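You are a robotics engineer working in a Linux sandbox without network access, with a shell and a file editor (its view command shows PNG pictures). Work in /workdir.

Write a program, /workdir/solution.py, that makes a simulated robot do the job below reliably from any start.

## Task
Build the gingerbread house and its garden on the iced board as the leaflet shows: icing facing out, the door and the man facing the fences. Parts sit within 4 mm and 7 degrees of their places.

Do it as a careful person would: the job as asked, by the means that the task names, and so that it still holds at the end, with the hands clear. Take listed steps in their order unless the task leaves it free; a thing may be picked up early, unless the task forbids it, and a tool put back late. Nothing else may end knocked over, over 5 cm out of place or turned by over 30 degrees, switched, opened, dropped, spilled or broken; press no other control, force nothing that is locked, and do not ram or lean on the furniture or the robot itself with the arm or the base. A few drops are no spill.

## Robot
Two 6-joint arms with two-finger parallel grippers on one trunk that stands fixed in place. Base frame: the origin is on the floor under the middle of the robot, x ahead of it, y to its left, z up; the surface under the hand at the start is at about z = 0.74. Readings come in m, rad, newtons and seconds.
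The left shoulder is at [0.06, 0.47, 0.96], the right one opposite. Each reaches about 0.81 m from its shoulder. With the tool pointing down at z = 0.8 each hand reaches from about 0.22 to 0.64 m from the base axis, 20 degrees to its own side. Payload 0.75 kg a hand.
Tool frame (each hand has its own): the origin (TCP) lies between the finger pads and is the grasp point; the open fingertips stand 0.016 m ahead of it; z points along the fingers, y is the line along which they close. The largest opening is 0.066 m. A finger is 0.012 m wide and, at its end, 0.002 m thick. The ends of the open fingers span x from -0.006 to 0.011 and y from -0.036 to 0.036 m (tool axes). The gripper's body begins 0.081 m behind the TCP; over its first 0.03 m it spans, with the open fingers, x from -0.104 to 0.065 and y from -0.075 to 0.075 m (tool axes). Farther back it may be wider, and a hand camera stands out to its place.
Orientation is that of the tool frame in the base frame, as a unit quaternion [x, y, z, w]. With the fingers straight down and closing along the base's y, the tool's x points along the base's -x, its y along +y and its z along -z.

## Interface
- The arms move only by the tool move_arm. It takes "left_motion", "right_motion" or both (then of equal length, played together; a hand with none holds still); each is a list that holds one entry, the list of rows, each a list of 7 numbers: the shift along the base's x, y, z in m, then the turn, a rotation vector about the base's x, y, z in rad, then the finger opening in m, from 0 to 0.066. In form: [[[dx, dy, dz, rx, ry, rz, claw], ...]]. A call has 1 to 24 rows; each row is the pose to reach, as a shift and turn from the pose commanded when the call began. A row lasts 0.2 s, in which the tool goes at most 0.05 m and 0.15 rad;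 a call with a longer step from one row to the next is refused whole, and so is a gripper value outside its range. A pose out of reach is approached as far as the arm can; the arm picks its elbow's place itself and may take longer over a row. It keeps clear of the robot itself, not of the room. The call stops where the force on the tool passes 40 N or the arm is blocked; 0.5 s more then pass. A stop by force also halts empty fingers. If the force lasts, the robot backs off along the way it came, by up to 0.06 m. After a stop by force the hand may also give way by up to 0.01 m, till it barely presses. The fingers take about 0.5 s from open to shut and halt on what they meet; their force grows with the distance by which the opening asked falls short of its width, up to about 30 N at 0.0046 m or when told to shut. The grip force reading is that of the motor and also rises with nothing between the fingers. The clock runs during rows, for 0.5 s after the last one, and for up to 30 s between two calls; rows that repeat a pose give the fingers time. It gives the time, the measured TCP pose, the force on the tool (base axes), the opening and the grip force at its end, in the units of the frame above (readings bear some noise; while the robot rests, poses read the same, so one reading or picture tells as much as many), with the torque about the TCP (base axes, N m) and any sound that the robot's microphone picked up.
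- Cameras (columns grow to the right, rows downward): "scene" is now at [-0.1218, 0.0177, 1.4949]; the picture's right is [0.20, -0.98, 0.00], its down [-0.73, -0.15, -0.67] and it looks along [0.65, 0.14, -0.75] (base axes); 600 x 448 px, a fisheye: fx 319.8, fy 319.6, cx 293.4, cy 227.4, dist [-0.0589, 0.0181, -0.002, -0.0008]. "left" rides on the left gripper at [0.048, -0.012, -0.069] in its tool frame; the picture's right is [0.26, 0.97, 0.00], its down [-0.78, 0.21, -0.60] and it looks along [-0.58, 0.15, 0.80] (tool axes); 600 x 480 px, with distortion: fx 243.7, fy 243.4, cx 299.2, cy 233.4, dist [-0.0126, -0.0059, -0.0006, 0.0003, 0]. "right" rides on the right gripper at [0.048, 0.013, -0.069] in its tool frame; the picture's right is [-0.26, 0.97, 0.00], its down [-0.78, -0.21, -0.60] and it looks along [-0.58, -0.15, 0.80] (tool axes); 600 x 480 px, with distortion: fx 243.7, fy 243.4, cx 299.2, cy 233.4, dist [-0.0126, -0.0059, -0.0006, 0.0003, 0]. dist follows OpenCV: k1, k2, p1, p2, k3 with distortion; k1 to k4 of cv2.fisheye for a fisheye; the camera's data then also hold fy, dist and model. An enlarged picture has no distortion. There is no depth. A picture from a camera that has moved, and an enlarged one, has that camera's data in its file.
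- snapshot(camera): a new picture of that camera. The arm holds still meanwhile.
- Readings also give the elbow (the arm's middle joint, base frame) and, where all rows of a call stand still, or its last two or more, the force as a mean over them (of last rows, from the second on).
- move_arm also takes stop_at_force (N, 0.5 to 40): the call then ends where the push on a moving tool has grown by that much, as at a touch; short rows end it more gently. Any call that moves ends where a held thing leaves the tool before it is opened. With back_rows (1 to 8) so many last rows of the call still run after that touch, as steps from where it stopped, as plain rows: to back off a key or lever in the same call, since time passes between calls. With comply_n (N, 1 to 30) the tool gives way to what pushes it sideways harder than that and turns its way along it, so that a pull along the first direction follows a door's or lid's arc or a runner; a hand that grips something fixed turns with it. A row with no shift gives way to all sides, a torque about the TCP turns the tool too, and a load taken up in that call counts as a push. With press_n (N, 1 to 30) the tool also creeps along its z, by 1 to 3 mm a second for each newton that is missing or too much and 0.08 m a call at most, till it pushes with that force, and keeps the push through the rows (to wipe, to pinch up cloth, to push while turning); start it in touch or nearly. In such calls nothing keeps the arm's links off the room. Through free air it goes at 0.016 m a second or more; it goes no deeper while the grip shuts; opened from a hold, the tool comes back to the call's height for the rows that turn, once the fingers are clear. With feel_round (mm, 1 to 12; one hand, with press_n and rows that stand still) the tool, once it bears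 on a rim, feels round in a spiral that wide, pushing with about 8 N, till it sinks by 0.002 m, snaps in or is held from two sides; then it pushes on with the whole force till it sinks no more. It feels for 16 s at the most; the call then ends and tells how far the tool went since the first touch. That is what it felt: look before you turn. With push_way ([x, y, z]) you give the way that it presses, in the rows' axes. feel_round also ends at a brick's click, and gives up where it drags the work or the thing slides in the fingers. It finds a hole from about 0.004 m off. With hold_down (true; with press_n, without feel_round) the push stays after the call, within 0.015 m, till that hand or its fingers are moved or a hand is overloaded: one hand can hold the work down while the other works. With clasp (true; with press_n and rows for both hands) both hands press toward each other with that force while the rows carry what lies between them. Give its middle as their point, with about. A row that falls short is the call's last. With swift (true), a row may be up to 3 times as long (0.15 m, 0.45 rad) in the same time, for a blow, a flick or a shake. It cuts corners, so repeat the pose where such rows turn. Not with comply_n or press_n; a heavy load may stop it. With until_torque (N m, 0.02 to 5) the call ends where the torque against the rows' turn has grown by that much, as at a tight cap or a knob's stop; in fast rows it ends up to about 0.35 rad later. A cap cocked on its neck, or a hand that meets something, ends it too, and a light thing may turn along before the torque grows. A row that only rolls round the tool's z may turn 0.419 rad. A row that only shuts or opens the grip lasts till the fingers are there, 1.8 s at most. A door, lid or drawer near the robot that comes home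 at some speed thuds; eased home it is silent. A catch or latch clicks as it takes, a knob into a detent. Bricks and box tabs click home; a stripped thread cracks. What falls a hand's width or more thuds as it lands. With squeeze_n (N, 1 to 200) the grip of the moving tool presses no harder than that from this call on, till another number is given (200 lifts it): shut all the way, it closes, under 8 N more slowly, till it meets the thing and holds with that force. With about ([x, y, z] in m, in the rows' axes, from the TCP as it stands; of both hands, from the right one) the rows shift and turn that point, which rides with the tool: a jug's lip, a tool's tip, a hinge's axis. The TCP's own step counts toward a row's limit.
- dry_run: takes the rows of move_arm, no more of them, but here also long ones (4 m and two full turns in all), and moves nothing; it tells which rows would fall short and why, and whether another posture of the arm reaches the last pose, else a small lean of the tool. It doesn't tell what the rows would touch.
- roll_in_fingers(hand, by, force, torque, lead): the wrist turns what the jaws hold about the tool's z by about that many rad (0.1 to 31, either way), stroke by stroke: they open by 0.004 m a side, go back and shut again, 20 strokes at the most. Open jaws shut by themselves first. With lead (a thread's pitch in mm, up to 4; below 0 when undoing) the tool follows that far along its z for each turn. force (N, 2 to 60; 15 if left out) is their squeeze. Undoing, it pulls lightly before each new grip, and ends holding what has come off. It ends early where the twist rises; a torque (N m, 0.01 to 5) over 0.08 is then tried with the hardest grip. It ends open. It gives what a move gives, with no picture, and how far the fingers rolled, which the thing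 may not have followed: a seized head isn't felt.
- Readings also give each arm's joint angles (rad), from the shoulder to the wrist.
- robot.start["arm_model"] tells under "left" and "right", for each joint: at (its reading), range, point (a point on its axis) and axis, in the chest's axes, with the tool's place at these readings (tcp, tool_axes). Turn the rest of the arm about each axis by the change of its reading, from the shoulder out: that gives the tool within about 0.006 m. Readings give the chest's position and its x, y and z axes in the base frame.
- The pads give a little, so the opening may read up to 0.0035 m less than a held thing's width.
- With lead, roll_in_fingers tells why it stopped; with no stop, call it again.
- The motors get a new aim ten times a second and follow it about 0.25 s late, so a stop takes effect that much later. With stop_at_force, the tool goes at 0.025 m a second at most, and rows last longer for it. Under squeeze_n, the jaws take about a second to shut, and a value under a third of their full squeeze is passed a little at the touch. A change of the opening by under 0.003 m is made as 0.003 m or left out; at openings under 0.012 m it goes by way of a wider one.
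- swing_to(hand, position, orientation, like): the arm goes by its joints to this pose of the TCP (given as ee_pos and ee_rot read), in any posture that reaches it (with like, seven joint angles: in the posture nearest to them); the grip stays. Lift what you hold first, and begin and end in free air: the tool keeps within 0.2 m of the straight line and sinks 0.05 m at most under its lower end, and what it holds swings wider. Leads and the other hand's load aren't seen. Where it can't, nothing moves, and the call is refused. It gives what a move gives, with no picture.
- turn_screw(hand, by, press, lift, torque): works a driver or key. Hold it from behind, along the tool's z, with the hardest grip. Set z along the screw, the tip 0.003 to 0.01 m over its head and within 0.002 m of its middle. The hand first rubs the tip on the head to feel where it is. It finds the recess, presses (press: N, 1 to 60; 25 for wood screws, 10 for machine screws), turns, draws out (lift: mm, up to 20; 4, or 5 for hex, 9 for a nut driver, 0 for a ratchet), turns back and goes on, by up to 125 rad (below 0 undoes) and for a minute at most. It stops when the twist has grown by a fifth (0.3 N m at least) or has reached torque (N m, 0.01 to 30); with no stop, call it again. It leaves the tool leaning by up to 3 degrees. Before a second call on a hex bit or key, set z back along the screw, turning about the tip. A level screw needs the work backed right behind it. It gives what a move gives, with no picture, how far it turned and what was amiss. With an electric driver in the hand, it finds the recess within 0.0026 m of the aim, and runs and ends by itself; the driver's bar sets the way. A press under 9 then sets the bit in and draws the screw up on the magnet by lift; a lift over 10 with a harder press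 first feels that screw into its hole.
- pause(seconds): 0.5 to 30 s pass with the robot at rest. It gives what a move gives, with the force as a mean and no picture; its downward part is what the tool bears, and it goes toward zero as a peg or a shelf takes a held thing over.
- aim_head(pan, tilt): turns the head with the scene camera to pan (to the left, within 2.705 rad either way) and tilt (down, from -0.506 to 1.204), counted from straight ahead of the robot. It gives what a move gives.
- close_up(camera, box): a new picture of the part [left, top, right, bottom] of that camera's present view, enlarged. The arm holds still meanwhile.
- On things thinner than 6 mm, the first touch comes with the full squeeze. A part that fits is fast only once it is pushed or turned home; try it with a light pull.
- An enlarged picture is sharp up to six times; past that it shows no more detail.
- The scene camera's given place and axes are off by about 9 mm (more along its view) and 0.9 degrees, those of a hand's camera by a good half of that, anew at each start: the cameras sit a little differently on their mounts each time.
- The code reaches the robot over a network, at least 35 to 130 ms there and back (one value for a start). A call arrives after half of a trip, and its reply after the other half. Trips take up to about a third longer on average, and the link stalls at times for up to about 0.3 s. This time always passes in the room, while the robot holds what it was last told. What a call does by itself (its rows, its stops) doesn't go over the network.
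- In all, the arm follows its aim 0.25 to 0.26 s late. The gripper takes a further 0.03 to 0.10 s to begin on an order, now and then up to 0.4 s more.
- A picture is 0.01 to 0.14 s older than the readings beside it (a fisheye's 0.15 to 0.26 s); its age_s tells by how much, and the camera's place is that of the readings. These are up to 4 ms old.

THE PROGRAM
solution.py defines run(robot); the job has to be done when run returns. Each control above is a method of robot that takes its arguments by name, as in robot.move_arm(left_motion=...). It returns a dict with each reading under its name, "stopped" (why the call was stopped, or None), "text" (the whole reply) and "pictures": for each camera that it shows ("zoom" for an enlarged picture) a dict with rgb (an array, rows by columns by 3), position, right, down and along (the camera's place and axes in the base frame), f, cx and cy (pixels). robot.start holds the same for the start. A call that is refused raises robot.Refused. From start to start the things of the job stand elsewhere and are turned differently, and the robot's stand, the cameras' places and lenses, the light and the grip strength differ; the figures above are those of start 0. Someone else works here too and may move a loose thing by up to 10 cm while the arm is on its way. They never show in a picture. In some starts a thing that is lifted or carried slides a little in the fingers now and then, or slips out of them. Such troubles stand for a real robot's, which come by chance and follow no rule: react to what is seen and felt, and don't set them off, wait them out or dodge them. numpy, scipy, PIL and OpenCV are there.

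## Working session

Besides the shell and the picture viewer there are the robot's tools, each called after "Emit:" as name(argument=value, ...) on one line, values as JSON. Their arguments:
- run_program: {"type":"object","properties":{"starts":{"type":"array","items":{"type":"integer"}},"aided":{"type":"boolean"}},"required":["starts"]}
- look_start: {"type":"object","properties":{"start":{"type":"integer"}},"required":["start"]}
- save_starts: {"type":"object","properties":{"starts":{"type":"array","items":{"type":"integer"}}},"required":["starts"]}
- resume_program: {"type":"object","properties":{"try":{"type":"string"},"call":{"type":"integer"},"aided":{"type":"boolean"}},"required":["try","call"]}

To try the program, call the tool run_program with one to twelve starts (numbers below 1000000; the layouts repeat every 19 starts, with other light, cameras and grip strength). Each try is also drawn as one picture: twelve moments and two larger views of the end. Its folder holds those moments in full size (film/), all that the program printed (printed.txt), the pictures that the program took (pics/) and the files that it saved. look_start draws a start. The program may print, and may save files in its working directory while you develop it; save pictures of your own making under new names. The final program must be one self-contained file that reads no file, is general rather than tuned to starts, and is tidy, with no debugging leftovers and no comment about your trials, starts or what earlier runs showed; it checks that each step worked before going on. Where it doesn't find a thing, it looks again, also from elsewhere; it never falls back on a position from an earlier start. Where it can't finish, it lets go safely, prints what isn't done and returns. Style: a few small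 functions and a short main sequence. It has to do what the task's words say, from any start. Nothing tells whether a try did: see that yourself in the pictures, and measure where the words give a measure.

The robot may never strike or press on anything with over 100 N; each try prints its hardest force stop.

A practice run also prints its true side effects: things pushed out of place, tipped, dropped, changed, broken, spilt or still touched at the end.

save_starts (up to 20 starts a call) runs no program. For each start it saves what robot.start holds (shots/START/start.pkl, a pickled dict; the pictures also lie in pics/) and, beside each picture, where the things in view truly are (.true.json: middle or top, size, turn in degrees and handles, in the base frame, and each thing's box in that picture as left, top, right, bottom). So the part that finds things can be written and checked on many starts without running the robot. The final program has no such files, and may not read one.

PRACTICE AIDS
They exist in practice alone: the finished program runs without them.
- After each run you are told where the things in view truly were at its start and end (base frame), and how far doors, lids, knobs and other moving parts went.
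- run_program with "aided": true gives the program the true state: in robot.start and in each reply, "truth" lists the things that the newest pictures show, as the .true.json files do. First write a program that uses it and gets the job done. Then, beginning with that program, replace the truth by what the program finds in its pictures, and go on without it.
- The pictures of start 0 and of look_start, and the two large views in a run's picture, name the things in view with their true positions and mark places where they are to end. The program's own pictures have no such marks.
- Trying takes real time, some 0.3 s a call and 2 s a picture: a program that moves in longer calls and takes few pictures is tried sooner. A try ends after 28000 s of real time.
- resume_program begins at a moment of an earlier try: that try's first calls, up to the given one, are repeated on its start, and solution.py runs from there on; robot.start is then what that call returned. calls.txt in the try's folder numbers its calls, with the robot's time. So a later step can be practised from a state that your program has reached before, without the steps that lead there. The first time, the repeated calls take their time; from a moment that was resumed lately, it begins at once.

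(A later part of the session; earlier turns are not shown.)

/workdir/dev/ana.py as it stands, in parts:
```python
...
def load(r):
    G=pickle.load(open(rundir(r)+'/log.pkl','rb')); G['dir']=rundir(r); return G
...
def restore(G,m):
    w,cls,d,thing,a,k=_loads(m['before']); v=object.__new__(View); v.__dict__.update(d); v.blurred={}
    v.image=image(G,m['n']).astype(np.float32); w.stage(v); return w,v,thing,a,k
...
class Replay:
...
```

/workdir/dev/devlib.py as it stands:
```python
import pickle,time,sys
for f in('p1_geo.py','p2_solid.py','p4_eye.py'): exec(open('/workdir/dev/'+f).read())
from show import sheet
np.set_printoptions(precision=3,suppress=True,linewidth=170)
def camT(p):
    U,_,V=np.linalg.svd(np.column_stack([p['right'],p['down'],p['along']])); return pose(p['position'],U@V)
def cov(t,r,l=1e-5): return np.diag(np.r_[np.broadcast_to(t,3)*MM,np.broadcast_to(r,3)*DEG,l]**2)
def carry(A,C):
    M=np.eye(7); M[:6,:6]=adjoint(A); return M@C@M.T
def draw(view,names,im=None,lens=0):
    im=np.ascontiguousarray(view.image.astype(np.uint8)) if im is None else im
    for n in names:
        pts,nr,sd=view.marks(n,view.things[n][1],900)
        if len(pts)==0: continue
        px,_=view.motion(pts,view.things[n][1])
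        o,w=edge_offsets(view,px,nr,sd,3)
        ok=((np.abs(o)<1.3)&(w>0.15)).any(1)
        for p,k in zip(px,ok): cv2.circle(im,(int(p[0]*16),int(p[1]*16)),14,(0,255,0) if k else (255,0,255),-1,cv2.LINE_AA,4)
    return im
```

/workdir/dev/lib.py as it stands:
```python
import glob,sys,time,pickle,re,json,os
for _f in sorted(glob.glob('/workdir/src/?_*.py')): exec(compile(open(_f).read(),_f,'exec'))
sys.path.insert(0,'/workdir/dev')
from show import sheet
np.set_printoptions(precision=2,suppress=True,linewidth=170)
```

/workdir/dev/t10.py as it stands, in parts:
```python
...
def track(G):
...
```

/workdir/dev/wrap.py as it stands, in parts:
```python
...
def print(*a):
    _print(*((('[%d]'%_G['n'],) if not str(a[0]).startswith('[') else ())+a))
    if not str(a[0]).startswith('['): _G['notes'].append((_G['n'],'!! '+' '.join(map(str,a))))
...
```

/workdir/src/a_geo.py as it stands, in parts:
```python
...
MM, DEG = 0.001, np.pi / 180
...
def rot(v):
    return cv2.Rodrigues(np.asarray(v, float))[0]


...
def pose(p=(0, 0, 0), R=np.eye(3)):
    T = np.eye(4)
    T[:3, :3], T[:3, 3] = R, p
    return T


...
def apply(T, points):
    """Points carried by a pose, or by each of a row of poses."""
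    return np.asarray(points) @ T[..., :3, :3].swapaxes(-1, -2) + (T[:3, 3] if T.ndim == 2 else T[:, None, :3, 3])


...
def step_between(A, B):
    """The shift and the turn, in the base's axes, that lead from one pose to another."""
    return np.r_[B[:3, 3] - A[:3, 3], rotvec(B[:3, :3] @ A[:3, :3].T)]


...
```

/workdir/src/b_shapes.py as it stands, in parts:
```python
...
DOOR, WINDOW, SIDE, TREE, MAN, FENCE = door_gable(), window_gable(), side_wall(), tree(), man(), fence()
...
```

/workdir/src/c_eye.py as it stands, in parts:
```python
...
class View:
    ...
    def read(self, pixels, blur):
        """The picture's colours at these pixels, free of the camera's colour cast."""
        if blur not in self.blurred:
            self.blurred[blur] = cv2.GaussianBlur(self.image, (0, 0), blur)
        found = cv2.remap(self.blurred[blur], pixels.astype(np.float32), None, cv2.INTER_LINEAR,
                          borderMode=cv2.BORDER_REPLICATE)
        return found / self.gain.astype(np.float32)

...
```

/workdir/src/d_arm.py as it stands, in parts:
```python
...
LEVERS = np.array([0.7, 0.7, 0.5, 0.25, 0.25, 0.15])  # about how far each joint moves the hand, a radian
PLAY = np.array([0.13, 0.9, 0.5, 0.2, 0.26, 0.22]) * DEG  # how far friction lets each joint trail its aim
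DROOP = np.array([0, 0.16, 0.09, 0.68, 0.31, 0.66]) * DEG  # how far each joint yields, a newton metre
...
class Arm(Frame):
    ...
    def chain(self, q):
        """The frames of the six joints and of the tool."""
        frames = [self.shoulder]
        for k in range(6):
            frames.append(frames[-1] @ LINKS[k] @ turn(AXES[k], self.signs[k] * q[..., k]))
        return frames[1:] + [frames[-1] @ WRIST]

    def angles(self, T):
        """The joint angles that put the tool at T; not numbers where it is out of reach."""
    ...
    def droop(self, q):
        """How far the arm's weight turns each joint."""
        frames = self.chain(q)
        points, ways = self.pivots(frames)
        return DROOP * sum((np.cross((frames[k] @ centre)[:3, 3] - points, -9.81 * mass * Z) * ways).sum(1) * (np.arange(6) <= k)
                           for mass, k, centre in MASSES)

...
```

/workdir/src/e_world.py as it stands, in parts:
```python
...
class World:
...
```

```bash
cd /workdir; cat > dev/t11.py <<'E'
__name__='x'
exec(open('/workdir/dev/ana.py').read())
G=load('9:12'); log=G['log']
for k in (0,1):
    print('arm',k); last=log[0]
    for l in log[1:]:
        if k==1 and l[0]=='p' and np.abs(l[3][k]-last[3][k]).max()<0.05*DEG: last=l; continue
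        f=lambda v:' '.join('%5.2f'%x for x in np.degrees(v))
        print('%-2s'%l[0],f(l[2][k]-last[2][k]) if (k or l[0][0]=='b') else '%5.2f'%np.degrees(l[2][k]-last[2][k])[0],'|',f(l[3][k]-last[3][k]),'|',f(l[3][k]-l[2][k]))
        last=l
        if k==1 and l is log[22]: break
E
timeout 200 python dev/t11.py
```

```text
arm 0
p   0.00 | -0.01 -0.02  0.03  0.00 -0.00 -0.01 |  0.18  1.63  0.13 -0.21  0.23 -0.02
s   0.25 |  0.14 -0.02  0.48 -0.05 -0.20  0.54 |  0.07  1.36  0.36 -0.51 -0.22  0.27
s   0.25 |  0.19  0.07  0.03 -0.02  0.06  0.32 |  0.01  1.18  0.14 -0.77 -0.40  0.34
s   0.25 |  0.37 -0.07  0.49  0.18  0.15  0.24 |  0.13  0.85  0.38 -0.85 -0.51  0.33
s   0.25 |  0.14  0.09  0.03  0.43  0.50  0.34 |  0.01  0.69  0.16 -0.66 -0.25  0.43
s   0.25 |  0.32  0.27  0.16  0.19  0.16  0.20 |  0.08  0.72  0.07 -0.73 -0.34  0.37
s   0.25 |  0.28  0.07  0.26  0.27  0.08  0.34 |  0.12  0.54  0.08 -0.70 -0.51  0.46
s   0.25 |  0.26  0.26  0.30  0.30  0.25  0.18 |  0.12  0.55  0.13 -0.65 -0.51  0.40
s   0.25 |  0.12  0.47  0.15  0.33  0.57  0.20 | -0.00  0.77  0.03 -0.57 -0.19  0.34
s   0.25 |  0.31  0.04  0.44  0.35 -0.04  0.05 |  0.06  0.56  0.22 -0.47 -0.47  0.15
p   0.00 | -0.02 -0.01  0.11  0.05  0.00  0.06 |  0.04  0.56  0.33 -0.42 -0.47  0.21
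s   0.25 |  0.19  0.11  0.22  0.35  0.15 -0.02 | -0.02  0.42  0.30 -0.32 -0.57 -0.06
s  -0.25 |  0.00  0.14  0.01 -0.19  0.15  0.10 |  0.23  0.81  0.55 -0.26 -0.18  0.29
s  -0.25 | -0.01 -0.03 -0.10 -0.51 -0.08  0.01 |  0.47  1.03  0.70 -0.52 -0.01  0.56
s  -0.25 | -0.36 -0.01 -0.03  0.11 -0.18 -0.56 |  0.35  1.27  0.92 -0.16  0.06  0.25
s  -0.25 | -0.24  0.01 -0.55 -0.13 -0.09 -0.22 |  0.36  1.54  0.63 -0.04  0.22  0.27
s  -0.25 | -0.19 -0.01 -0.29 -0.74 -0.18 -0.04 |  0.42  1.78  0.59 -0.53  0.30  0.49
s  -0.25 | -0.27 -0.28 -0.06 -0.12 -0.43 -0.01 |  0.40  1.74  0.78 -0.39  0.12  0.73
s  -0.25 | -0.37 -0.27 -0.28 -0.10 -0.12 -0.49 |  0.28  1.72  0.75 -0.25  0.25  0.49
s  -0.25 | -0.35 -0.21 -0.23 -0.06 -0.26 -0.41 |  0.18  1.76  0.77 -0.06  0.24  0.33
p   0.00 | -0.07 -0.01 -0.04  0.14  0.05 -0.13 |  0.11  1.75  0.73  0.09  0.29  0.20
s  -0.25 | -0.05 -0.29 -0.16 -0.56 -0.34 -0.11 |  0.31  1.71  0.82 -0.23  0.20  0.34
s  -0.25 | -0.24 -0.19 -0.35 -0.23 -0.18 -0.20 |  0.32  1.77  0.72 -0.21  0.27  0.39
s  -0.25 | -0.38 -0.36  0.08  0.01 -0.50 -0.67 |  0.19  1.67  1.04  0.05  0.03 -0.02
s  -0.25 | -0.29 -0.20 -0.52 -0.69 -0.00 -0.08 |  0.15  1.71  0.78 -0.39  0.28  0.14
s  -0.25 | -0.14 -0.16 -0.24 -0.19 -0.33 -0.28 |  0.26  1.80  0.79 -0.33  0.20  0.11
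s  -0.25 | -0.29 -0.29 -0.20 -0.09 -0.30  0.00 |  0.22  1.77  0.84 -0.17  0.15  0.36
s   0.25 | -0.02 -0.06  0.02 -0.03 -0.07 -0.01 | -0.05  1.46  0.61 -0.45 -0.17  0.10
s   0.25 |  0.39 -0.01  0.02  0.02 -0.04  0.37 |  0.09  1.20  0.38 -0.68 -0.46  0.22
s   0.25 |  0.29 -0.03  0.09  0.17  0.36  0.37 |  0.14  0.93  0.22 -0.76 -0.35  0.35
p   0.00 |  0.05  0.05 -0.06 -0.13  0.13  0.13 |  0.18  0.97  0.16 -0.89 -0.22  0.48
s   0.25 |  0.05 -0.11  0.56  0.79  0.21 -0.13 | -0.02  0.61  0.47 -0.35 -0.26  0.10
s   0.25 |  0.13  0.08  0.30  0.27 -0.02  0.18 | -0.14  0.44  0.52 -0.33 -0.54  0.03
s   0.25 |  0.35  0.21  0.14  0.24  0.06  0.32 | -0.03  0.40  0.42 -0.34 -0.72  0.10
s   0.25 |  0.17  0.44  0.03  0.37  0.80  0.28 | -0.12  0.58  0.20 -0.22 -0.18  0.13
s   0.25 |  0.15  0.24  0.28  0.28  0.24 -0.02 | -0.22  0.57  0.23 -0.19 -0.18 -0.14
s   0.25 |  0.28  0.16  0.35  0.21  0.04  0.34 | -0.19  0.48  0.33 -0.23 -0.39 -0.04
s   0.25 |  0.50  0.20  0.18 -0.02  0.16  0.60 |  0.06  0.44  0.26 -0.50 -0.48  0.30
s   0.25 |  0.14  0.21  0.38  0.33  0.15  0.02 | -0.05  0.40  0.39 -0.42 -0.59  0.08
s   0.25 |  0.26  0.48  0.05  0.33  0.39  0.20 | -0.05  0.63  0.19 -0.34 -0.44  0.02
p   0.00 |  0.01 -0.01  0.07  0.01 -0.06 -0.01 | -0.03  0.62  0.26 -0.33 -0.51  0.01
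b0 -0.53 -0.25 -0.40  0.07 -0.35  0.90 | -0.23  0.02 -0.06 -0.01  0.16  0.86 |  0.26  0.89  0.61 -0.41  0.00 -0.04
p   0.00 |  0.01  0.03 -0.06 -0.05 -0.04  0.39 |  0.27  0.92  0.55 -0.46 -0.04  0.35
b1 -3.43 -2.24  1.08  1.21 -1.20 -6.06 | -3.19 -1.37  0.45  0.71 -0.87 -5.31 |  0.51  1.79 -0.09 -0.95  0.29  1.09
p   0.00 |  0.01 -0.02  0.02 -0.00 -0.00  0.01 |  0.52  1.77 -0.07 -0.95  0.28  1.10
b2  0.29 -0.54  0.61 -4.82  5.44 -1.81 | -0.13 -0.64  0.81 -4.01  4.64 -2.79 |  0.10  1.67  0.13 -0.15 -0.51  0.11
p   0.00 | -0.00 -0.04  0.05  0.00 -0.00 -0.01 |  0.10  1.63  0.18 -0.15 -0.52  0.11
b3  0.74 -2.24  2.04 -1.41 -2.61  0.23 |  0.63 -2.41  2.16 -1.41 -2.29  0.29 | -0.01  1.46  0.31 -0.15 -0.20  0.17
p   0.00 |  0.06 -0.01  0.02 -0.13  0.00  0.00 |  0.04  1.45  0.33 -0.28 -0.20  0.17
b0  0.05 -1.63  0.03 -0.07  1.08 -1.10 |  0.00 -1.43  0.02  0.18  0.92 -1.19 | -0.00  1.66  0.32 -0.03 -0.36  0.08
p   0.00 | -0.00 -0.04  0.04  0.00 -0.00 -0.00 | -0.01  1.62  0.36 -0.03 -0.36  0.08
b1  2.58 -0.12 -5.34  1.88  2.57 -1.35 |  2.45 -0.24 -4.70  1.65  2.68 -1.36 | -0.14  1.49  1.00 -0.26 -0.25  0.07
p   0.00 |  0.08 -0.02 -0.10 -0.04 -0.03  0.09 | -0.06  1.48  0.90 -0.31 -0.28  0.16
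b2 -4.18 -0.68 -2.63  3.00  0.43  2.35 | -3.75 -0.55 -2.55  2.85  0.44  2.22 |  0.37  1.60  0.97 -0.46 -0.27  0.04
p   0.00 |  0.03 -0.06 -0.00 -0.04 -0.07  0.05 |  0.40  1.55  0.97 -0.50 -0.34  0.09
b3 -1.78 -0.47 -1.44 -2.10  0.41 -0.87 | -1.86 -0.60 -1.31 -1.69  0.53 -0.73 |  0.32  1.42  1.10 -0.09 -0.23  0.24
p   0.00 |  0.01 -0.04 -0.02 -0.03 -0.06  0.02 |  0.33  1.38  1.08 -0.13 -0.29  0.26
b0 -0.76 -0.97 -0.44 -0.14 -1.68 -0.04 | -0.79 -1.12 -0.04 -0.33 -1.59 -0.08 |  0.30  1.23  1.49 -0.32 -0.20  0.21
p   0.00 |  0.00  0.04 -0.14 -0.02  0.09  0.04 |  0.30  1.27  1.34 -0.34 -0.10  0.25
b1 -0.67 -3.13 -2.76 -0.56 -1.56  2.82 | -0.60 -3.15 -3.15 -0.69 -1.39  2.87 |  0.37  1.25  0.95 -0.47  0.07  0.30
p   0.00 | -0.02 -0.06  0.03 -0.02 -0.07 -0.02 |  0.35  1.20  0.98 -0.48 -0.00  0.28
b2  1.45  4.80 -6.84  0.78 -3.30  1.78 |  1.27  3.86 -6.65  0.48 -3.22  2.00 |  0.17  0.26  1.17 -0.79  0.08  0.50
p   0.00 |  0.03  0.00 -0.05 -0.05 -0.07  0.04 |  0.19  0.26  1.12 -0.84  0.00  0.54
b3 -1.66  2.65 -0.02 -5.05  2.53  1.25 | -1.28  2.67 -0.06 -4.85  2.19  1.43 |  0.57  0.28  1.08 -0.64 -0.34  0.72
p   0.00 | -0.07  0.15 -0.09  0.08  0.07 -0.09 |  0.51  0.43  0.98 -0.56 -0.27  0.63
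b0  0.81  1.21 -0.88 -0.06  0.05  1.43 |  0.45  0.96 -0.37  0.06 -0.12  0.95 |  0.15  0.18  1.50 -0.44 -0.44  0.15
p   0.00 |  0.05  0.06 -0.07 -0.07 -0.02  0.19 |  0.20  0.24  1.43 -0.50 -0.46  0.34
b1 -1.61  4.00 -4.07 -3.60  1.55  3.06 | -1.38  4.05 -4.24 -3.75  1.64  3.11 |  0.43  0.29  1.25 -0.65 -0.37  0.40
p   0.00 | -0.05  0.06 -0.07  0.03  0.02 -0.06 |  0.38  0.35  1.18 -0.63 -0.35  0.34
b2 -2.71 -0.55 -0.29  3.42  1.74 -2.26 | -2.63  0.04 -0.47  3.38  1.73 -2.12 |  0.45  0.95  1.00 -0.66 -0.36  0.48
p   0.00 | -0.13 -0.01 -0.02  0.16  0.03 -0.05 |  0.32  0.94  0.97 -0.50 -0.34  0.43
b3  0.57  0.70 -2.60  2.23 -4.12 -1.66 |  0.20  0.32 -2.68  2.41 -3.34 -1.61 | -0.04  0.56  0.89 -0.32  0.45  0.48
p   0.00 | -0.07  0.04 -0.08  0.20  0.05 -0.24 | -0.11  0.59  0.81 -0.12  0.50  0.24
arm 1
s   0.24  0.58  0.23 -0.91  0.63  0.31 |  0.01  0.02  0.42 -0.05  0.03 -0.38 | -0.27  0.96  0.40  0.43 -0.48 -0.32
s  -0.38  0.41  0.26  0.21  0.02  0.38 |  0.02 -0.05  0.28 -0.24 -0.03  0.57 |  0.13  0.50  0.42 -0.01 -0.52 -0.13
s  -0.52 -0.11 -0.34  0.42  0.03 -0.20 | -0.46  0.03 -0.07  0.27  0.39  0.06 |  0.19  0.64  0.69 -0.16 -0.16  0.14
s  -0.55 -0.18  0.01 -0.19  0.91  0.70 | -0.44  0.06 -0.04 -0.35  0.97  0.82 |  0.30  0.89  0.65 -0.31 -0.10  0.25
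s  -1.90 -1.32 -0.12 -0.30  0.15  0.15 | -1.92 -0.49 -0.07 -0.26  0.33  0.21 |  0.28  1.72  0.70 -0.28  0.08  0.31
s   1.48 -0.78 -0.26  1.43  0.45  0.46 |  1.10 -0.90 -0.21  1.53  0.27  0.11 | -0.11  1.59  0.76 -0.18 -0.10 -0.05
s  -0.36 -1.15  0.12  0.08 -0.86 -0.48 | -0.12 -1.08 -0.13  0.11 -0.58 -0.44 |  0.13  1.67  0.51 -0.15  0.18 -0.01
s  -0.05 -0.66 -0.07  0.07  0.02 -0.35 | -0.12 -0.73 -0.01  0.15  0.04 -0.31 |  0.06  1.59  0.57 -0.06  0.20  0.04
s   0.42  0.62  0.22 -0.57  0.51 -0.35 |  0.12 -0.06  0.07 -0.33  0.24 -0.27 | -0.24  0.91  0.41  0.18 -0.07  0.11
s   0.62 -0.75  0.64 -0.01 -0.87 -0.22 |  0.62 -0.12  0.54 -0.18 -0.85 -0.56 | -0.23  1.55  0.32  0.01 -0.04 -0.23
s   0.04  0.19 -0.69 -0.78  0.14 -0.33 |  0.13 -0.04  0.05 -0.60 -0.13  0.15 | -0.13  1.31  1.05  0.19 -0.31  0.25
s   0.16  0.53 -1.15  0.18  0.86 -0.21 | -0.03 -0.03 -1.15  0.21  0.76 -0.77 | -0.33  0.74  1.05  0.22 -0.41 -0.31
s  -0.57  0.53  0.18  0.63 -0.24 -1.04 | -0.02  0.15 -0.12  0.08  0.04 -0.40 |  0.22  0.37  0.75 -0.33 -0.13  0.32
s  -0.08 -0.31  0.54  0.14 -1.14 -0.84 | -0.16  0.18 -0.04  0.22 -1.02 -0.58 |  0.14  0.86  0.17 -0.25 -0.01  0.59
s   0.62  0.48 -0.45 -0.00  0.31  0.33 |  0.36 -0.08  0.16  0.10 -0.22 -0.33 | -0.13  0.30  0.77 -0.15 -0.54 -0.07
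s   0.61  0.18 -0.07 -0.18  0.74 -1.58 |  0.67  0.30 -0.10 -0.02  1.02 -1.28 | -0.07  0.42  0.74  0.01 -0.26  0.22
s  -0.10  0.02 -1.00  0.23 -0.46  0.60 |  0.04  0.11 -0.84 -0.02  0.15  0.30 |  0.07  0.51  0.89 -0.24  0.35 -0.09
s  -0.09  0.47  0.85  0.27 -0.61 -1.06 | -0.06  0.25  0.17  0.16 -0.96 -0.37 |  0.10  0.30  0.21 -0.35  0.00  0.61
p   0.00  0.00  0.00  0.00  0.00  0.00 |  0.04  0.02  0.04 -0.11 -0.03 -0.04 |  0.14  0.32  0.25 -0.47 -0.03  0.56
s   1.23 -0.08 -0.48  0.10 -0.13  0.60 |  0.85  0.12  0.06  0.47 -0.09 -0.12 | -0.24  0.52  0.80 -0.10  0.01 -0.15
```

```bash
cd /workdir; cat > dev/t11.py <<'E'
__name__='x'
exec(open('/workdir/dev/ana.py').read())
G=load('9:12'); log=G['log']
for k in (0,1):
    d=np.degrees([l[3][k]-np.delete(l[4][k],2) for l in log]); print(d.mean(0),d.std(0), np.degrees(log[5][3][k]))
c=G['calls'][10][3]; print({k:v for k,v in c.items() if k not in('text',)}); print(c['text'])
w=World(Replay(G,0)); a=w.arms[0]
last=log[0]
for l in log[1:42]:
    e=step_between(a.chain(l[2][0])[-1],a.chain(l[3][0])[-1])
    print(l[0],(e[:3]/MM).round(1),np.degrees(e[3:]).round(2),np.degrees(np.delete(l[4][0],2)-l[2][0]).round(2),l[5][0][:3])
E
timeout 200 python dev/t11.py
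```

```text
[ 0.01 -0.09  0.12 -0.01 -0.07  0.06] [0.05 0.05 0.06 0.07 0.07 0.09] [ 23.6   -2.59 113.41  20.02  53.79  12.47]
[ 0.   -0.09  0.12  0.01 -0.07  0.03] [0.04 0.05 0.06 0.09 0.07 0.1 ] [ 21.95  -2.7  113.05  18.9   54.53  12.49]
{'stopped': None, 'time': 13.1, 'left_ee_pos': [0.3805, 0.261, 0.9644], 'left_ee_rot': [0.009, 0.981, -0.187, 0.059], 'left_wrist_force': [0.2, 0.3, 1.6], 'left_moment': [-0.01, -0.06, 0.02], 'left_finger_gap': 0.0301, 'left_gripper_force': 0.2, 'left_joint angles': [0.428, -0.033, 0.0, 1.99, 0.363, 0.949, 0.229], 'left_elbow': [0.105, 0.4491, 1.2621], 'right_ee_pos': [0.3978, -0.2799, 0.9938], 'right_ee_rot': [0.005, 0.975, 0.195, 0.102], 'right_wrist_force': [2.6, 1.6, -0.6], 'right_moment': [-0.06, 0.04, 0.02], 'right_finger_gap': 0.0301, 'right_gripper_force': 0.0, 'right_joint angles': [0.367, -0.091, 0.0, 1.965, 0.354, 0.953, 0.215], 'right_elbow': [0.0899, -0.4581, 1.2639], "left joints allow a turn about the tool's z of": [3.142, -2.793], "right joints allow a turn about the tool's z of": [2.793, -3.142], 'chest position': [0.0, -0.0, 0.96], 'chest axes': [[1.0, 0.0, 0.0], [0.0, 1.0, 0.0], [0.0, 0.0, 1.0]], 'head pan, tilt': [-0.171, 1.201], 'pictures': {}}
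time: 13.1
left_ee_pos: [0.3805, 0.261, 0.9644]
left_ee_rot: [0.009, 0.981, -0.187, 0.059]
left_wrist_force: [0.2, 0.3, 1.6]
left_moment: [-0.01, -0.06, 0.02]
left_finger_gap: 0.0301
left_gripper_force: 0.2
left_joint angles: [0.428, -0.033, 0.0, 1.99, 0.363, 0.949, 0.229]
left_elbow: [0.105, 0.4491, 1.2621]
right_ee_pos: [0.3978, -0.2799, 0.9938]
right_ee_rot: [0.005, 0.975, 0.195, 0.102]
right_wrist_force: [2.6, 1.6, -0.6]
right_moment: [-0.06, 0.04, 0.02]
right_finger_gap: 0.0301
right_gripper_force: 0.0
right_joint angles: [0.367, -0.091, 0.0, 1.965, 0.354, 0.953, 0.215]
right_elbow: [0.0899, -0.4581, 1.2639]
left joints allow a turn about the tool's z of: [3.142, -2.793]
right joints allow a turn about the tool's z of: [2.793, -3.142]
chest position: [0.0, -0.0, 0.96]
chest axes: [[1.0, 0.0, 0.0], [0.0, 1.0, 0.0], [0.0, 0.0, 1.0]]
head pan, tilt: [-0.171, 1.201]
p [ -1.2  -0.4 -12.3] [ 0.92  1.76 -0.33] [ 0.22  1.76 -0.06 -0.27  0.24  0.07] [ 2.5 -0.8  0.9]
s [ -0.3   1.2 -11.7] [1.   1.3  0.08] [ 0.08  1.45  0.2  -0.46 -0.18  0.22] [ 2.7 -0.6  0.3]
s [ 1.6  1.8 -9.1] [1.02 0.69 0.17] [ 0.    1.2   0.12 -0.71 -0.43  0.14] [ 2.3 -0.8 -0.2]
s [ 0.3  1.7 -8.3] [1.03 0.48 0.05] [ 0.15  0.95  0.22 -0.84 -0.39  0.29] [ 1.9 -0.1  1.4]
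s [ 0.7  1.7 -6. ] [0.78 0.46 0.23] [ 0.13  0.76  0.02 -0.81 -0.24  0.44] [-0.8  1.3  0.9]
s [ 1.2  1.2 -5.6] [0.8  0.27 0.11] [ 0.06  0.85  0.   -0.71 -0.32  0.42] [0.  0.  0.4]
s [ 1.5  0.9 -4.3] [0.66 0.   0.22] [ 0.09  0.6   0.04 -0.68 -0.46  0.34] [0.4 0.2 1.6]
s [ 1.2  0.9 -4.7] [0.65 0.06 0.17] [ 0.19  0.64  0.02 -0.64 -0.42  0.32] [0.2 0.3 1.6]
s [ 1.   1.4 -5.7] [0.73 0.47 0.17] [-0.06  0.79 -0.06 -0.49 -0.27  0.07] [ 0.2 -0.7  0.6]
s [ 0.7  1.  -5.1] [0.59 0.16 0.06] [-0.03  0.65  0.09 -0.34 -0.4  -0.01] [0.3 0.  0.9]
p [ 0.2  1.2 -5.6] [0.58 0.29 0.15] [-0.03  0.65  0.21 -0.34 -0.4  -0.01] [0.6 0.1 0.8]
s [ 0.8  1.2 -4.4] [ 0.43 -0.02  0.04] [ 0.01  0.46  0.24 -0.3  -0.54 -0.14] [-0.5  0.6  0.9]
s [-2.7  0.5 -8.5] [ 0.72  1.08 -0.  ] [ 0.26  0.94  0.49 -0.22 -0.17  0.28] [-1.6  0.3 -0.7]
s [ -4.6   0.3 -11.2] [ 1.11  1.57 -0.15] [ 0.39  1.19  0.57 -0.49  0.08  0.47] [-0.5  0.  -1.1]
s [ -5.7   0.5 -13.8] [ 1.04  2.08 -0.2 ] [ 0.36  1.44  0.71 -0.24  0.33  0.21] [-0.4  0.9 -0.7]
s [ -4.9  -0.5 -13.9] [ 0.95  2.26 -0.2 ] [0.32 1.57 0.56 0.01 0.35 0.17] [ 0.   0.4 -1.3]
s [ -4.7   0.3 -15.9] [ 1.43  2.41 -0.27] [ 0.46  1.82  0.52 -0.43  0.31  0.42] [ 0.  -0.2 -1.1]
s [ -4.9   0.3 -16.6] [1.29 2.54 0.09] [ 0.42  1.9   0.65 -0.41  0.27  0.67] [ 1.1  0.2 -0.9]
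s [ -4.8   0.5 -16.3] [1.19 2.58 0.  ] [ 0.27  1.81  0.62 -0.21  0.29  0.41] [ 0.5 -0.9 -1.5]
s [ -4.5   0.6 -16.6] [1.05 2.64 0.02] [0.12 1.89 0.64 0.04 0.37 0.14] [ 0.4  0.2 -2.5]
p [ -4.3   0.6 -16.2] [0.94 2.65 0.01] [0.12 1.89 0.52 0.04 0.37 0.14] [ 0.1 -1.4 -1.4]
s [ -4.8   0.2 -16.9] [ 1.18  2.55 -0.14] [ 0.37  1.85  0.6  -0.34  0.28  0.39] [ 0.5  0.1 -1.9]
s [ -4.5  -0.1 -16.8] [ 1.15  2.61 -0.12] [ 0.33  1.87  0.62 -0.21  0.24  0.35] [ 0.2  0.  -1.8]
s [ -4.8   0.4 -17.7] [ 1.    2.54 -0.2 ] [ 0.18  1.72  0.87 -0.02  0.21 -0.03] [ 0.3 -0.4 -1.4]
s [ -3.8   1.3 -17.1] [ 1.32  2.47 -0.23] [ 0.2   1.8   0.72 -0.4   0.28  0.05] [ 1.3  0.1 -2. ]
s [ -3.8   0.4 -17.8] [ 1.29  2.51 -0.33] [ 0.28  1.93  0.69 -0.26  0.3   0.13] [ 2.  -0.6 -1.8]
s [ -3.8   0.2 -17.8] [1.07 2.64 0.01] [ 0.19  1.78  0.76 -0.07  0.15  0.27] [ 0.8 -0.2 -1.2]
s [ -0.8   2.1 -14.1] [1.1  1.65 0.05] [-0.06  1.53  0.51 -0.32 -0.1  -0.1 ] [ 1.1  0.7 -2. ]
s [  0.6   1.3 -10.7] [1.02 0.89 0.04] [ 0.03  1.28  0.26 -0.57 -0.35  0.05] [2.1 0.1 0.5]
s [ 0.7  1.1 -8. ] [0.93 0.59 0.05] [ 0.18  1.03  0.01 -0.82 -0.2   0.32] [ 1.1 -0.1  0.1]
p [ 0.5  1.1 -8.2] [1.05 0.7  0.04] [ 0.18  1.03  0.13 -0.82 -0.2   0.32] [0.8 0.4 0.6]
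s [-0.7  1.6 -7.1] [0.63 0.68 0.09] [-0.01  0.78  0.22 -0.27 -0.16  0.07] [-0.4 -0.1  0.9]
s [ 0.3  2.2 -6. ] [0.51 0.29 0.23] [-0.15  0.53  0.37 -0.34 -0.41 -0.01] [ 0.8 -0.7  0.7]
s [ 1.   1.4 -4.8] [0.41 0.   0.24] [-0.11  0.57  0.24 -0.31 -0.54  0.03] [ 0.1 -0.7  0.9]
s [ 0.4  1.4 -5.1] [0.43 0.53 0.22] [-0.13  0.72  0.1  -0.21 -0.11  0.18] [-0.2  0.1  0.1]
s [ 0.6  2.  -5.2] [0.45 0.45 0.09] [-0.21  0.59  0.14 -0.18 -0.13 -0.07] [-0.6 -0.1  0.4]
s [ 0.7  2.  -5.1] [0.43 0.29 0.19] [-0.23  0.51  0.18 -0.26 -0.32 -0.09] [ 0.7 -0.5  0.7]
s [ 0.6  1.1 -4.5] [0.55 0.12 0.19] [ 0.09  0.6   0.04 -0.56 -0.34  0.34] [0.5 0.  0.1]
s [ 0.7  1.8 -4.9] [0.52 0.05 0.16] [-0.04  0.41  0.31 -0.53 -0.59  0.09] [-0.1 -0.3  0.5]
s [ 1.1  1.2 -5.3] [0.51 0.22 0.09] [-0.06  0.67  0.06 -0.37 -0.33  0.07] [ 0.7 -0.1  1.2]
p [ 0.9  1.2 -5.6] [0.51 0.22 0.09] [-0.01  0.67  0.17 -0.37 -0.33  0.07] [-0.3  0.1  0.6]
```

```bash
cd /workdir; cat > dev/t12.py <<'E'
__name__='x'
exec(open('/workdir/dev/t10.py').read().split("if sys.argv[0]")[0])
from scipy.optimize import least_squares
runs=['7:0','7:13','7:8','7:9','8:12','8:13','8:8','9:12']
data=[]
for r in runs:
    G=load(r); w,out=track(G)
    for a in w.arms:
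        C0=pose(G['start'][a.name+'_ee_pos'],Rotation.from_quat(G['start'][a.name+'_ee_rot']).as_matrix())
        rows=[]; last=None
        for d in out[a.name]:
            if d['stopped']: break
            if last is not None and d['path'] is not None and np.isfinite(d['path']).all():
                p=np.vstack([last['qc'],d['path']]); dq=d['q']-last['q']; tail=p[-1]-p[max(0,len(p)-4)]
                s=np.sign(dq)*(np.abs(dq)>0.25*DEG)*(np.sign(tail)==np.sign(dq))
                fast=np.abs(p[-1]-p[max(0,len(p)-3)])@LEVERS
                rows.append((a.chain(d['qc'])[-1],d['q'],d['droop']/np.where(DROOP>0,DROOP,1),s,fast))
            last=d
        if len(rows)>5: data.append((r,a,[np.array(x) for x in zip(*rows)]))
def res(x,full=False):
    D,A,B=x[:18].reshape(3,6); o=[]
    for k,(r,a,(T,q,tau,s,fast)) in enumerate(data):
        c=x[18+6*k:24+6*k]; T2=T.copy(); T2[:,:3,3]+=c[:3]*MM; T2[:,:3,:3]=T[:,:3,:3]@rot(c[3:]*DEG)
        e=np.degrees(q-a.angles(T2)); m=D*tau-s*(A+B*np.abs(tau))
        o.append(np.where(s!=0,np.nan_to_num(e-m),0))
    return o if full else np.r_[np.concatenate(o).ravel(),1e-3*x]
x=np.r_[np.degrees(DROOP),np.degrees(PLAY),np.zeros(6),np.zeros(6*len(data))]
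x=least_squares(res,x,loss='soft_l1',f_scale=0.15).x
np.set_printoptions(precision=3); print(x[:18].reshape(3,6)); np.set_printoptions(precision=2)
D,A,B=x[:18].reshape(3,6)
for k,((r,a,(T,q,tau,s,fast)),o) in enumerate(zip(data,res(x,True))):
    n=(s!=0).sum(0); q0=a.angles(pose(load(r)['start'][a.name+'_ee_pos'],Rotation.from_quat(load(r)['start'][a.name+'_ee_rot']).as_matrix()))
    T0=a.chain(q0)[-1]; c=x[18+6*k:24+6*k]; T0=pose(T0[:3,3]+c[:3]*MM,T0[:3,:3]@rot(c[3:]*DEG))
    print(r,a.name[0],len(q),'rms',np.sqrt((o**2).sum(0)/n),'xplay',-(o*s).sum(0)/n,'start',np.degrees(q0-a.angles(T0))-D*a.droop(q0)/np.where(DROOP>0,DROOP,1))
o=np.vstack(res(x,True)); s=np.vstack([d[2][3] for d in data]); f=np.concatenate([d[2][4] for d in data]); tau=np.vstack([d[2][2] for d in data])
for lo,hi in (0,.01),(.01,.03),(.03,.08),(.08,9):
    m=(f>lo)&(f<=hi); n=(s[m]!=0).sum(0); print(lo,hi,m.sum(),'xplay',-(o*s)[m].sum(0)/n,'rms',np.sqrt((o[m]**2).sum(0)/n))
print(np.abs(tau).min(0),np.abs(tau).max(0))
E
timeout 550 python dev/t12.py
```

```text
[[ 0.     0.146  0.126  0.65   0.323  1.953]
 [ 0.126  0.24   0.566  0.115  0.144  0.152]
 [ 0.     0.073 -0.06   0.085  0.11  -0.793]]
7:0 l 10 rms [0.15 0.12 0.14 0.19 0.22 0.24] xplay [ 0.   -0.08 -0.04  0.04 -0.08 -0.04] start [ 0.01 -0.31 -0.09 -0.08  0.05  0.1 ]
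7:0 r 8 rms [0.09 0.15 0.19 0.16 0.25 0.2 ] xplay [ 0.02 -0.01  0.04  0.02 -0.02  0.05] start [-0.06 -0.31 -0.07 -0.05  0.04  0.  ]
7:8 l 11 rms [0.15 0.14 0.24 0.19 0.2  0.29] xplay [ 0.11 -0.05 -0.03  0.05 -0.01  0.09] start [-0.07 -0.16 -0.16 -0.03  0.03 -0.23]
7:8 r 13 rms [0.17 0.13 0.13 0.21 0.28 0.29] xplay [-0.06  0.01 -0.06 -0.02 -0.06  0.02] start [-0.03 -0.24 -0.03  0.02 -0.03  0.23]
8:12 l 22 rms [0.13 0.13 0.18 0.29 0.19 0.29] xplay [-0.07  0.03  0.03 -0.01  0.03  0.1 ] start [-0.   -0.34  0.03 -0.01 -0.04 -0.09]
8:12 r 12 rms [0.11 0.1  0.09 0.23 0.1  0.16] xplay [-0.05 -0.01 -0.01  0.07  0.04  0.07] start [-0.01 -0.24 -0.1   0.05 -0.04 -0.15]
8:13 l 15 rms [0.14 0.28 0.42 0.3  0.28 0.3 ] xplay [-0.06 -0.13 -0.13  0.09 -0.04 -0.04] start [ 0.16 -0.37  0.08 -0.23 -0.1   0.03]
8:13 r 11 rms [0.09 0.16 0.25 0.21 0.27 0.19] xplay [ 0.03  0.03  0.07  0.07 -0.04  0.07] start [ 0.07 -0.42  0.14 -0.09 -0.29  0.08]
8:8 l 14 rms [0.11 0.13 0.23 0.12 0.21 0.2 ] xplay [0.03 0.05 0.12 0.02 0.11 0.  ] start [ 0.1  -0.19  0.04 -0.08 -0.08 -0.04]
8:8 r 8 rms [0.17 0.09 0.19 0.17 0.22 0.11] xplay [-0.06  0.05  0.1   0.06 -0.15  0.01] start [-0.06 -0.3   0.11  0.12 -0.16  0.11]
9:12 l 52 rms [0.11 0.11 0.18 0.21 0.14 0.26] xplay [ 0.02 -0.02 -0.05 -0.06  0.04 -0.11] start [-0.01 -0.36  0.02 -0.01 -0.1  -0.03]
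9:12 r 53 rms [0.12 0.1  0.18 0.23 0.23 0.23] xplay [ 0.02 -0.    0.01  0.01  0.01 -0.04] start [-0.02 -0.22 -0.11  0.04  0.04 -0.08]
0 0.01 7 xplay [  nan -0.   -0.01 -0.02 -0.06  0.05] rms [ nan 0.02 0.05 0.12 0.17 0.13]
0.01 0.03 83 xplay [ 0.01 -0.01 -0.05 -0.06  0.04 -0.08] rms [0.11 0.11 0.17 0.19 0.17 0.22]
0.03 0.08 66 xplay [ 0.02 -0.04 -0.01 -0.02 -0.08  0.03] rms [0.11 0.14 0.19 0.21 0.25 0.24]
0.08 9 72 xplay [-0.03  0.01  0.04  0.09  0.04  0.03] rms [0.15 0.16 0.26 0.25 0.22 0.27]
[0.   2.02 2.4  0.01 0.   0.  ] [0.   9.75 4.51 0.6  0.61 0.07]/workdir/dev/t12.py:37: RuntimeWarning: invalid value encountered in divide
  m=(f>lo)&(f<=hi); n=(s[m]!=0).sum(0); print(lo,hi,m.sum(),'xplay',-(o*s)[m].sum(0)/n,'rms',np.sqrt((o[m]**2).sum(0)/n))
```

```bash
cd /workdir; timeout 300 python dev/ana.py 8:12 ls 55 90
```

```text
#55 pick_up left window gable
28:n57 l wall stan NO 0.46/450 | 29:n57 l window ga + 0.84/329 d0.4,0.9 | 30:n60 l wall stan + 0.57/401 d0.5,0.1 | 31:n60 l window ga + 0.78/450 d0.6,0.5 | 32:n68 s window ga* + 0.83/450 d0.4,1.1 | 33:n69 l window ga* + 0.78/450 0.74/450 d1.2,0.5
#69 hand_over left window gable
34:n72 s window ga* + 0.70/450 0.69/450 d2.2,3.4 | 35:n73 l window ga* + 0.68/450 0.70/450 d1.9,1.5 | 36:n76 r window ga* NO 0.43/368 | 37:n77 s window ga* + 0.69/450 0.71/450 d3.3,2.0
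```

```bash
cd /workdir; timeout 300 python dev/ana.py 8:12 see 3 0.62 28 33 34 35 36 37
```

```text
(no output)
```

View /workdir/pics/m.png

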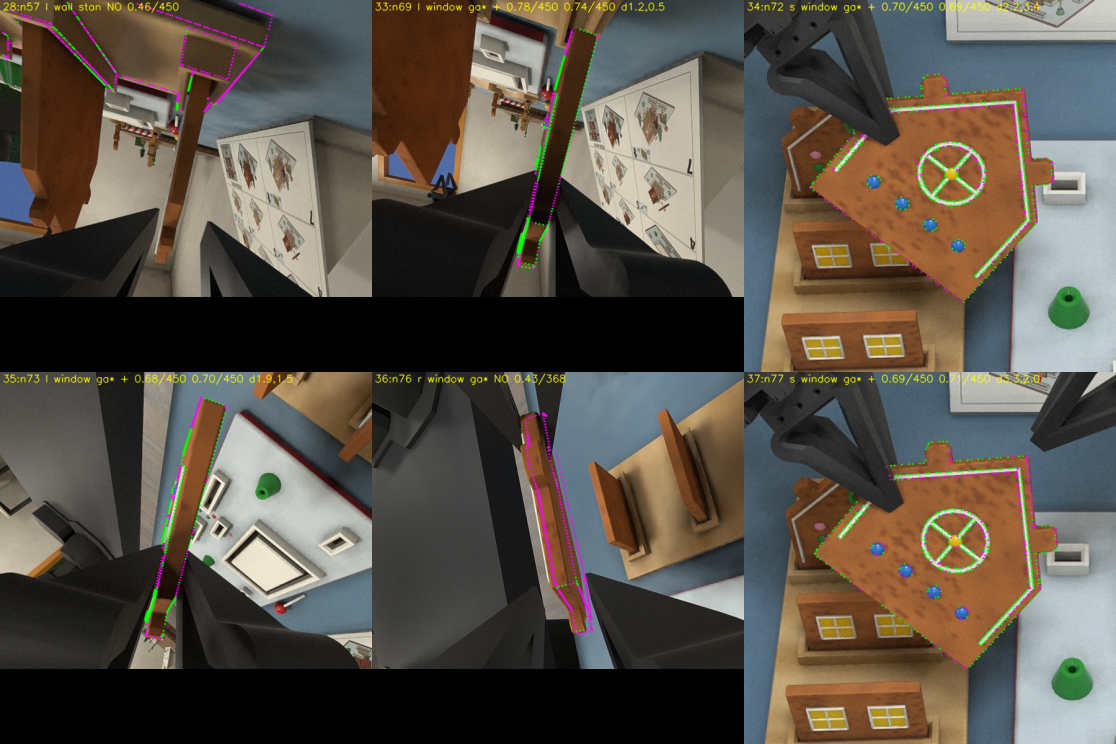

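```bash
cd /workdir; cat > dev/t13.py <<'E'
__name__='x'
exec(open('/workdir/dev/ana.py').read())
G=load('8:12')
print(G['meas'][34]['truth'][:2])
for i in (29,31,32,33,34,35,37):
    m=G['meas'][i]; t={x['name']:x for x in m['truth']}
    w,v,th,a,k=restore(G,m); L=w.arms[0]
    g=t['gingerbread window gable']
    print(i,'q',np.degrees(L.q).round(0),'off',np.degrees(L.offsets).round(1),'err before',(apply(m['T0'],WINDOW.core.centre)-g['centre'])/MM,'after',(apply(m['T'],WINDOW.core.centre)-g['centre'])/MM, g.get('yaw'),g.get('tilt'),np.degrees(np.arccos(m['T0'][2,2])),np.degrees(np.arccos(m['T'][2,2])))
print((m['board'][:3,3]-t['iced board']['centre'])/MM if 'iced board' in t else None)
E
timeout 300 python dev/t13.py; sed -n 1,200p dev/ba.py | head -60
```

```text
[{'name': 'iced board', 'centre': [0.392, -0.113, 0.756], 'size': [0.3, 0.224, 0.032], 'yaw': -90.0, 'tilt': 0, 'foot_top_z': [0.74, 0.771]}, {'name': 'gingerbread door gable', 'centre': [0.448, 0.139, 0.812], 'size': [0.11, 0.01, 0.121], 'yaw': -88.0, 'tilt': 0, 'foot_top_z': [0.751, 0.872]}]
29 q [   3.   47.   96.   85.   72. -139.] off [-0.5  0.1 -0.4  0.7  2.6 -3.7] err before [-3.55  1.93 -1.08] after [-3.24  2.19 -0.98] -88.0 0 0.006935629102879837 0.7878582556822865
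31 q [   8.   48.   95.   88.   68. -138.] off [-0.5  0.4 -0.6  0.6  2.6 -3.6] err before [-3.39  1.72 -1.08] after [-2.87  1.92 -1.35] -88.0 0 0.7416555130557863 0.9244443389863215
32 q [  11.   44.   95.   88.   66. -132.] off [-0.5  0.4 -0.6  0.7  2.6 -3.6] err before [-2.99  2.52 -0.96] after [-3.06  2.09 -0.93] -88.0 0 1.404422952217434 0.28877042673216946
33 q [  11.   44.   95.   88.   66. -132.] off [-0.5  0.4 -0.6  0.7  2.6 -3.6] err before [-3.06  2.09 -0.93] after [-2.62  0.99 -0.82] -88.0 0 0.28877042673216946 0.5069991672065757
34 q [ 35.  21.  93.  48.  70. -60.] off [-0.5  0.5 -0.8  0.7  2.6 -3.7] err before [-1.46 -1.75  1.13] after [-2.84 -0.09  0.86] -113.0 48 46.24117251588893 47.72587764501603
35 q [ 35.  21.  93.  48.  70. -60.] off [-0.5  0.5 -0.8  0.7  2.6 -3.7] err before [-2.84 -0.09  0.86] after [-2.22 -0.5  -0.85] -113.0 48 47.72587764501603 48.35856895874862
37 q [ 35.  21.  93.  48.  70. -60.] off [-0.5  0.6 -0.9  0.6  2.6 -3.7] err before [-3.22  0.5  -3.85] after [-2.37  0.28 -0.63] -113.0 48 48.35856895874862 47.26348467116749
[ -2.61   0.64 -15.87]
exec(open('/workdir/dev/devlib.py').read())
class BA:
    """objs: name -> dict(kind, T, C prior cov(6), T0, parent(optional cam-rigid)); pics: list of dict(p, T, T0, C, lens key, names)"""
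    def __init__(s,D,kinds): s.D=D; s.D0=dict(D); s.kinds=kinds; s.objs={}; s.cams={}; s.pics=[]; s.lens={}; s.rebuild()
    def rebuild(s): s.S={k:Solid(f(s.D)) for k,f in s.kinds.items()}
    def obj(s,name,kind,T,C): s.objs[name]=dict(kind=kind,T=T,T0=T,C=C[:6,:6]+1e-14*np.eye(6))
    def cam(s,name,T,C): s.cams[name]=dict(T=T,T0=T,C=C[:6,:6])
    def pic(s,p,cam,lens,names,rigid=()):
        s.pics.append(dict(p=p,cam=cam,lens=lens,names=names,rigid=rigid)); s.lens.setdefault(lens,0.0)
    def view(s,P):
        T=s.cams[P['cam']]['T']
        th={'table':(s.S['table'],pose([0,0,TABLE]))}
        th.update({n:(s.S[s.objs[n]['kind']],s.objs[n]['T']) for n in P['names']})
        th.update({n:(s.S[s.objs[n]['kind']],T@s.objs[n]['T']@off) for n,off in P['rigid']})
        v=View(P['p'],T,th,s.lens[P['lens']]); v.balance(); return v
    def lock(s,P,name,C):
        v=s.view(P); T=v.things[name][1]
        x,I,sh,n=fit(v,name,T,carry(inv(T)@v.T,C)); c=s.cams[P['cam']]; c['T']=T@inv(v.things[name][1])@c['T']; return sh,n
    def lock_obj(s,P,name,C):
        v=s.view(P); T=v.things[name][1]
        x,I,sh,n=fit(v,name,T,C); s.objs[name]['T']=v.things[name][1]; return sh,n
    def step(s,free,reach=4,width=1.5,sig=3.0,lens_sig=0.01,verbose=False):
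        idx={}; n=0
        for k in free: idx['d',k]=n; n+=1
        for k in s.lens: idx['l',k]=n; n+=1
        for k in s.objs: idx['o',k]=n; n+=6
        for k in s.cams: idx['c',k]=n; n+=6
        dC={}
        for kind,f in s.kinds.items():
            base=s.S[kind].corners; dC[kind]=[]
            for k in free:
                d=(np.vstack([np.asarray(p,float) for p,_ in f({**s.D,k:s.D[k]+0.01})])*MM-base)/0.01
                if np.abs(d).max()>1e-9: dC[kind].append((idx['d',k],d))
        rows=[]; stats={}
        for P in s.pics:
            v=s.view(P); P['gain']=v.gain
            for name,off in [(n_,None) for n_ in P['names']]+list(P['rigid']):
                T=v.things[name][1]; kind=s.objs[name]['kind']
                pts,nr,sd=v.marks(name,T,700)
                if len(pts)<15: continue
                ends,part=v.source; px,flow=v.motion(pts,T); o,w=edge_offsets(v,px,nr,sd,reach)
                J=np.einsum('ij,ijk->ik',nr,flow)
                cols=[idx['l',P['lens']]]+list(range(idx['o',name],idx['o',name]+6)); Js=[J[:,6:],J[:,:6] if off is None else J[:,:6]@adjoint(inv(off))]
                if off is None: cols+=list(range(idx['c',P['cam']],idx['c',P['cam']]+6)); Js.append(-J[:,:6]@adjoint(inv(T)@v.T))
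                for c,d in dC[kind]:
                    cols.append(c); Js.append(np.einsum('ij,ij->i',J[:,:3],d[ends[:,0]]*(1-part)+d[ends[:,1]]*part)[:,None])
                rows.append((np.array(cols),np.hstack(Js),o,w,kind))
        H0=np.zeros((n,n)); g0=np.zeros(n)
        for k in free: i=idx['d',k]; H0[i,i]=1/sig**2; g0[i]=(s.D0[k]-s.D[k])/sig**2
        for k in s.lens: i=idx['l',k]; H0[i,i]=1/lens_sig**2; g0[i]=-s.lens[k]/lens_sig**2
        for t,dd in(('o',s.objs),('c',s.cams)):
            for k,o in dd.items():
                i=idx[t,k]; W=np.linalg.inv(o['C']); H0[i:i+6,i:i+6]=W; g0[i:i+6]=-W@twist_of(inv(o['T0'])@o['T'])
        x=np.zeros(n)
        for it in range(6):
            H=H0.copy(); g=g0.copy(); stats={}
            for cols,J,o,w,kind in rows:
                m=o-(J@x[cols])[:,None]; ww=w/(1+(m/width)**2)**2; pk=np.arange(len(J)),ww.argmax(1)
                JW=J.T*ww[pk]; H[np.ix_(cols,cols)]+=JW@J; g[cols]+=JW@o[pk]
                stats.setdefault(kind,[]).append(np.where(w[pk]>0.15,m[pk],9))
```

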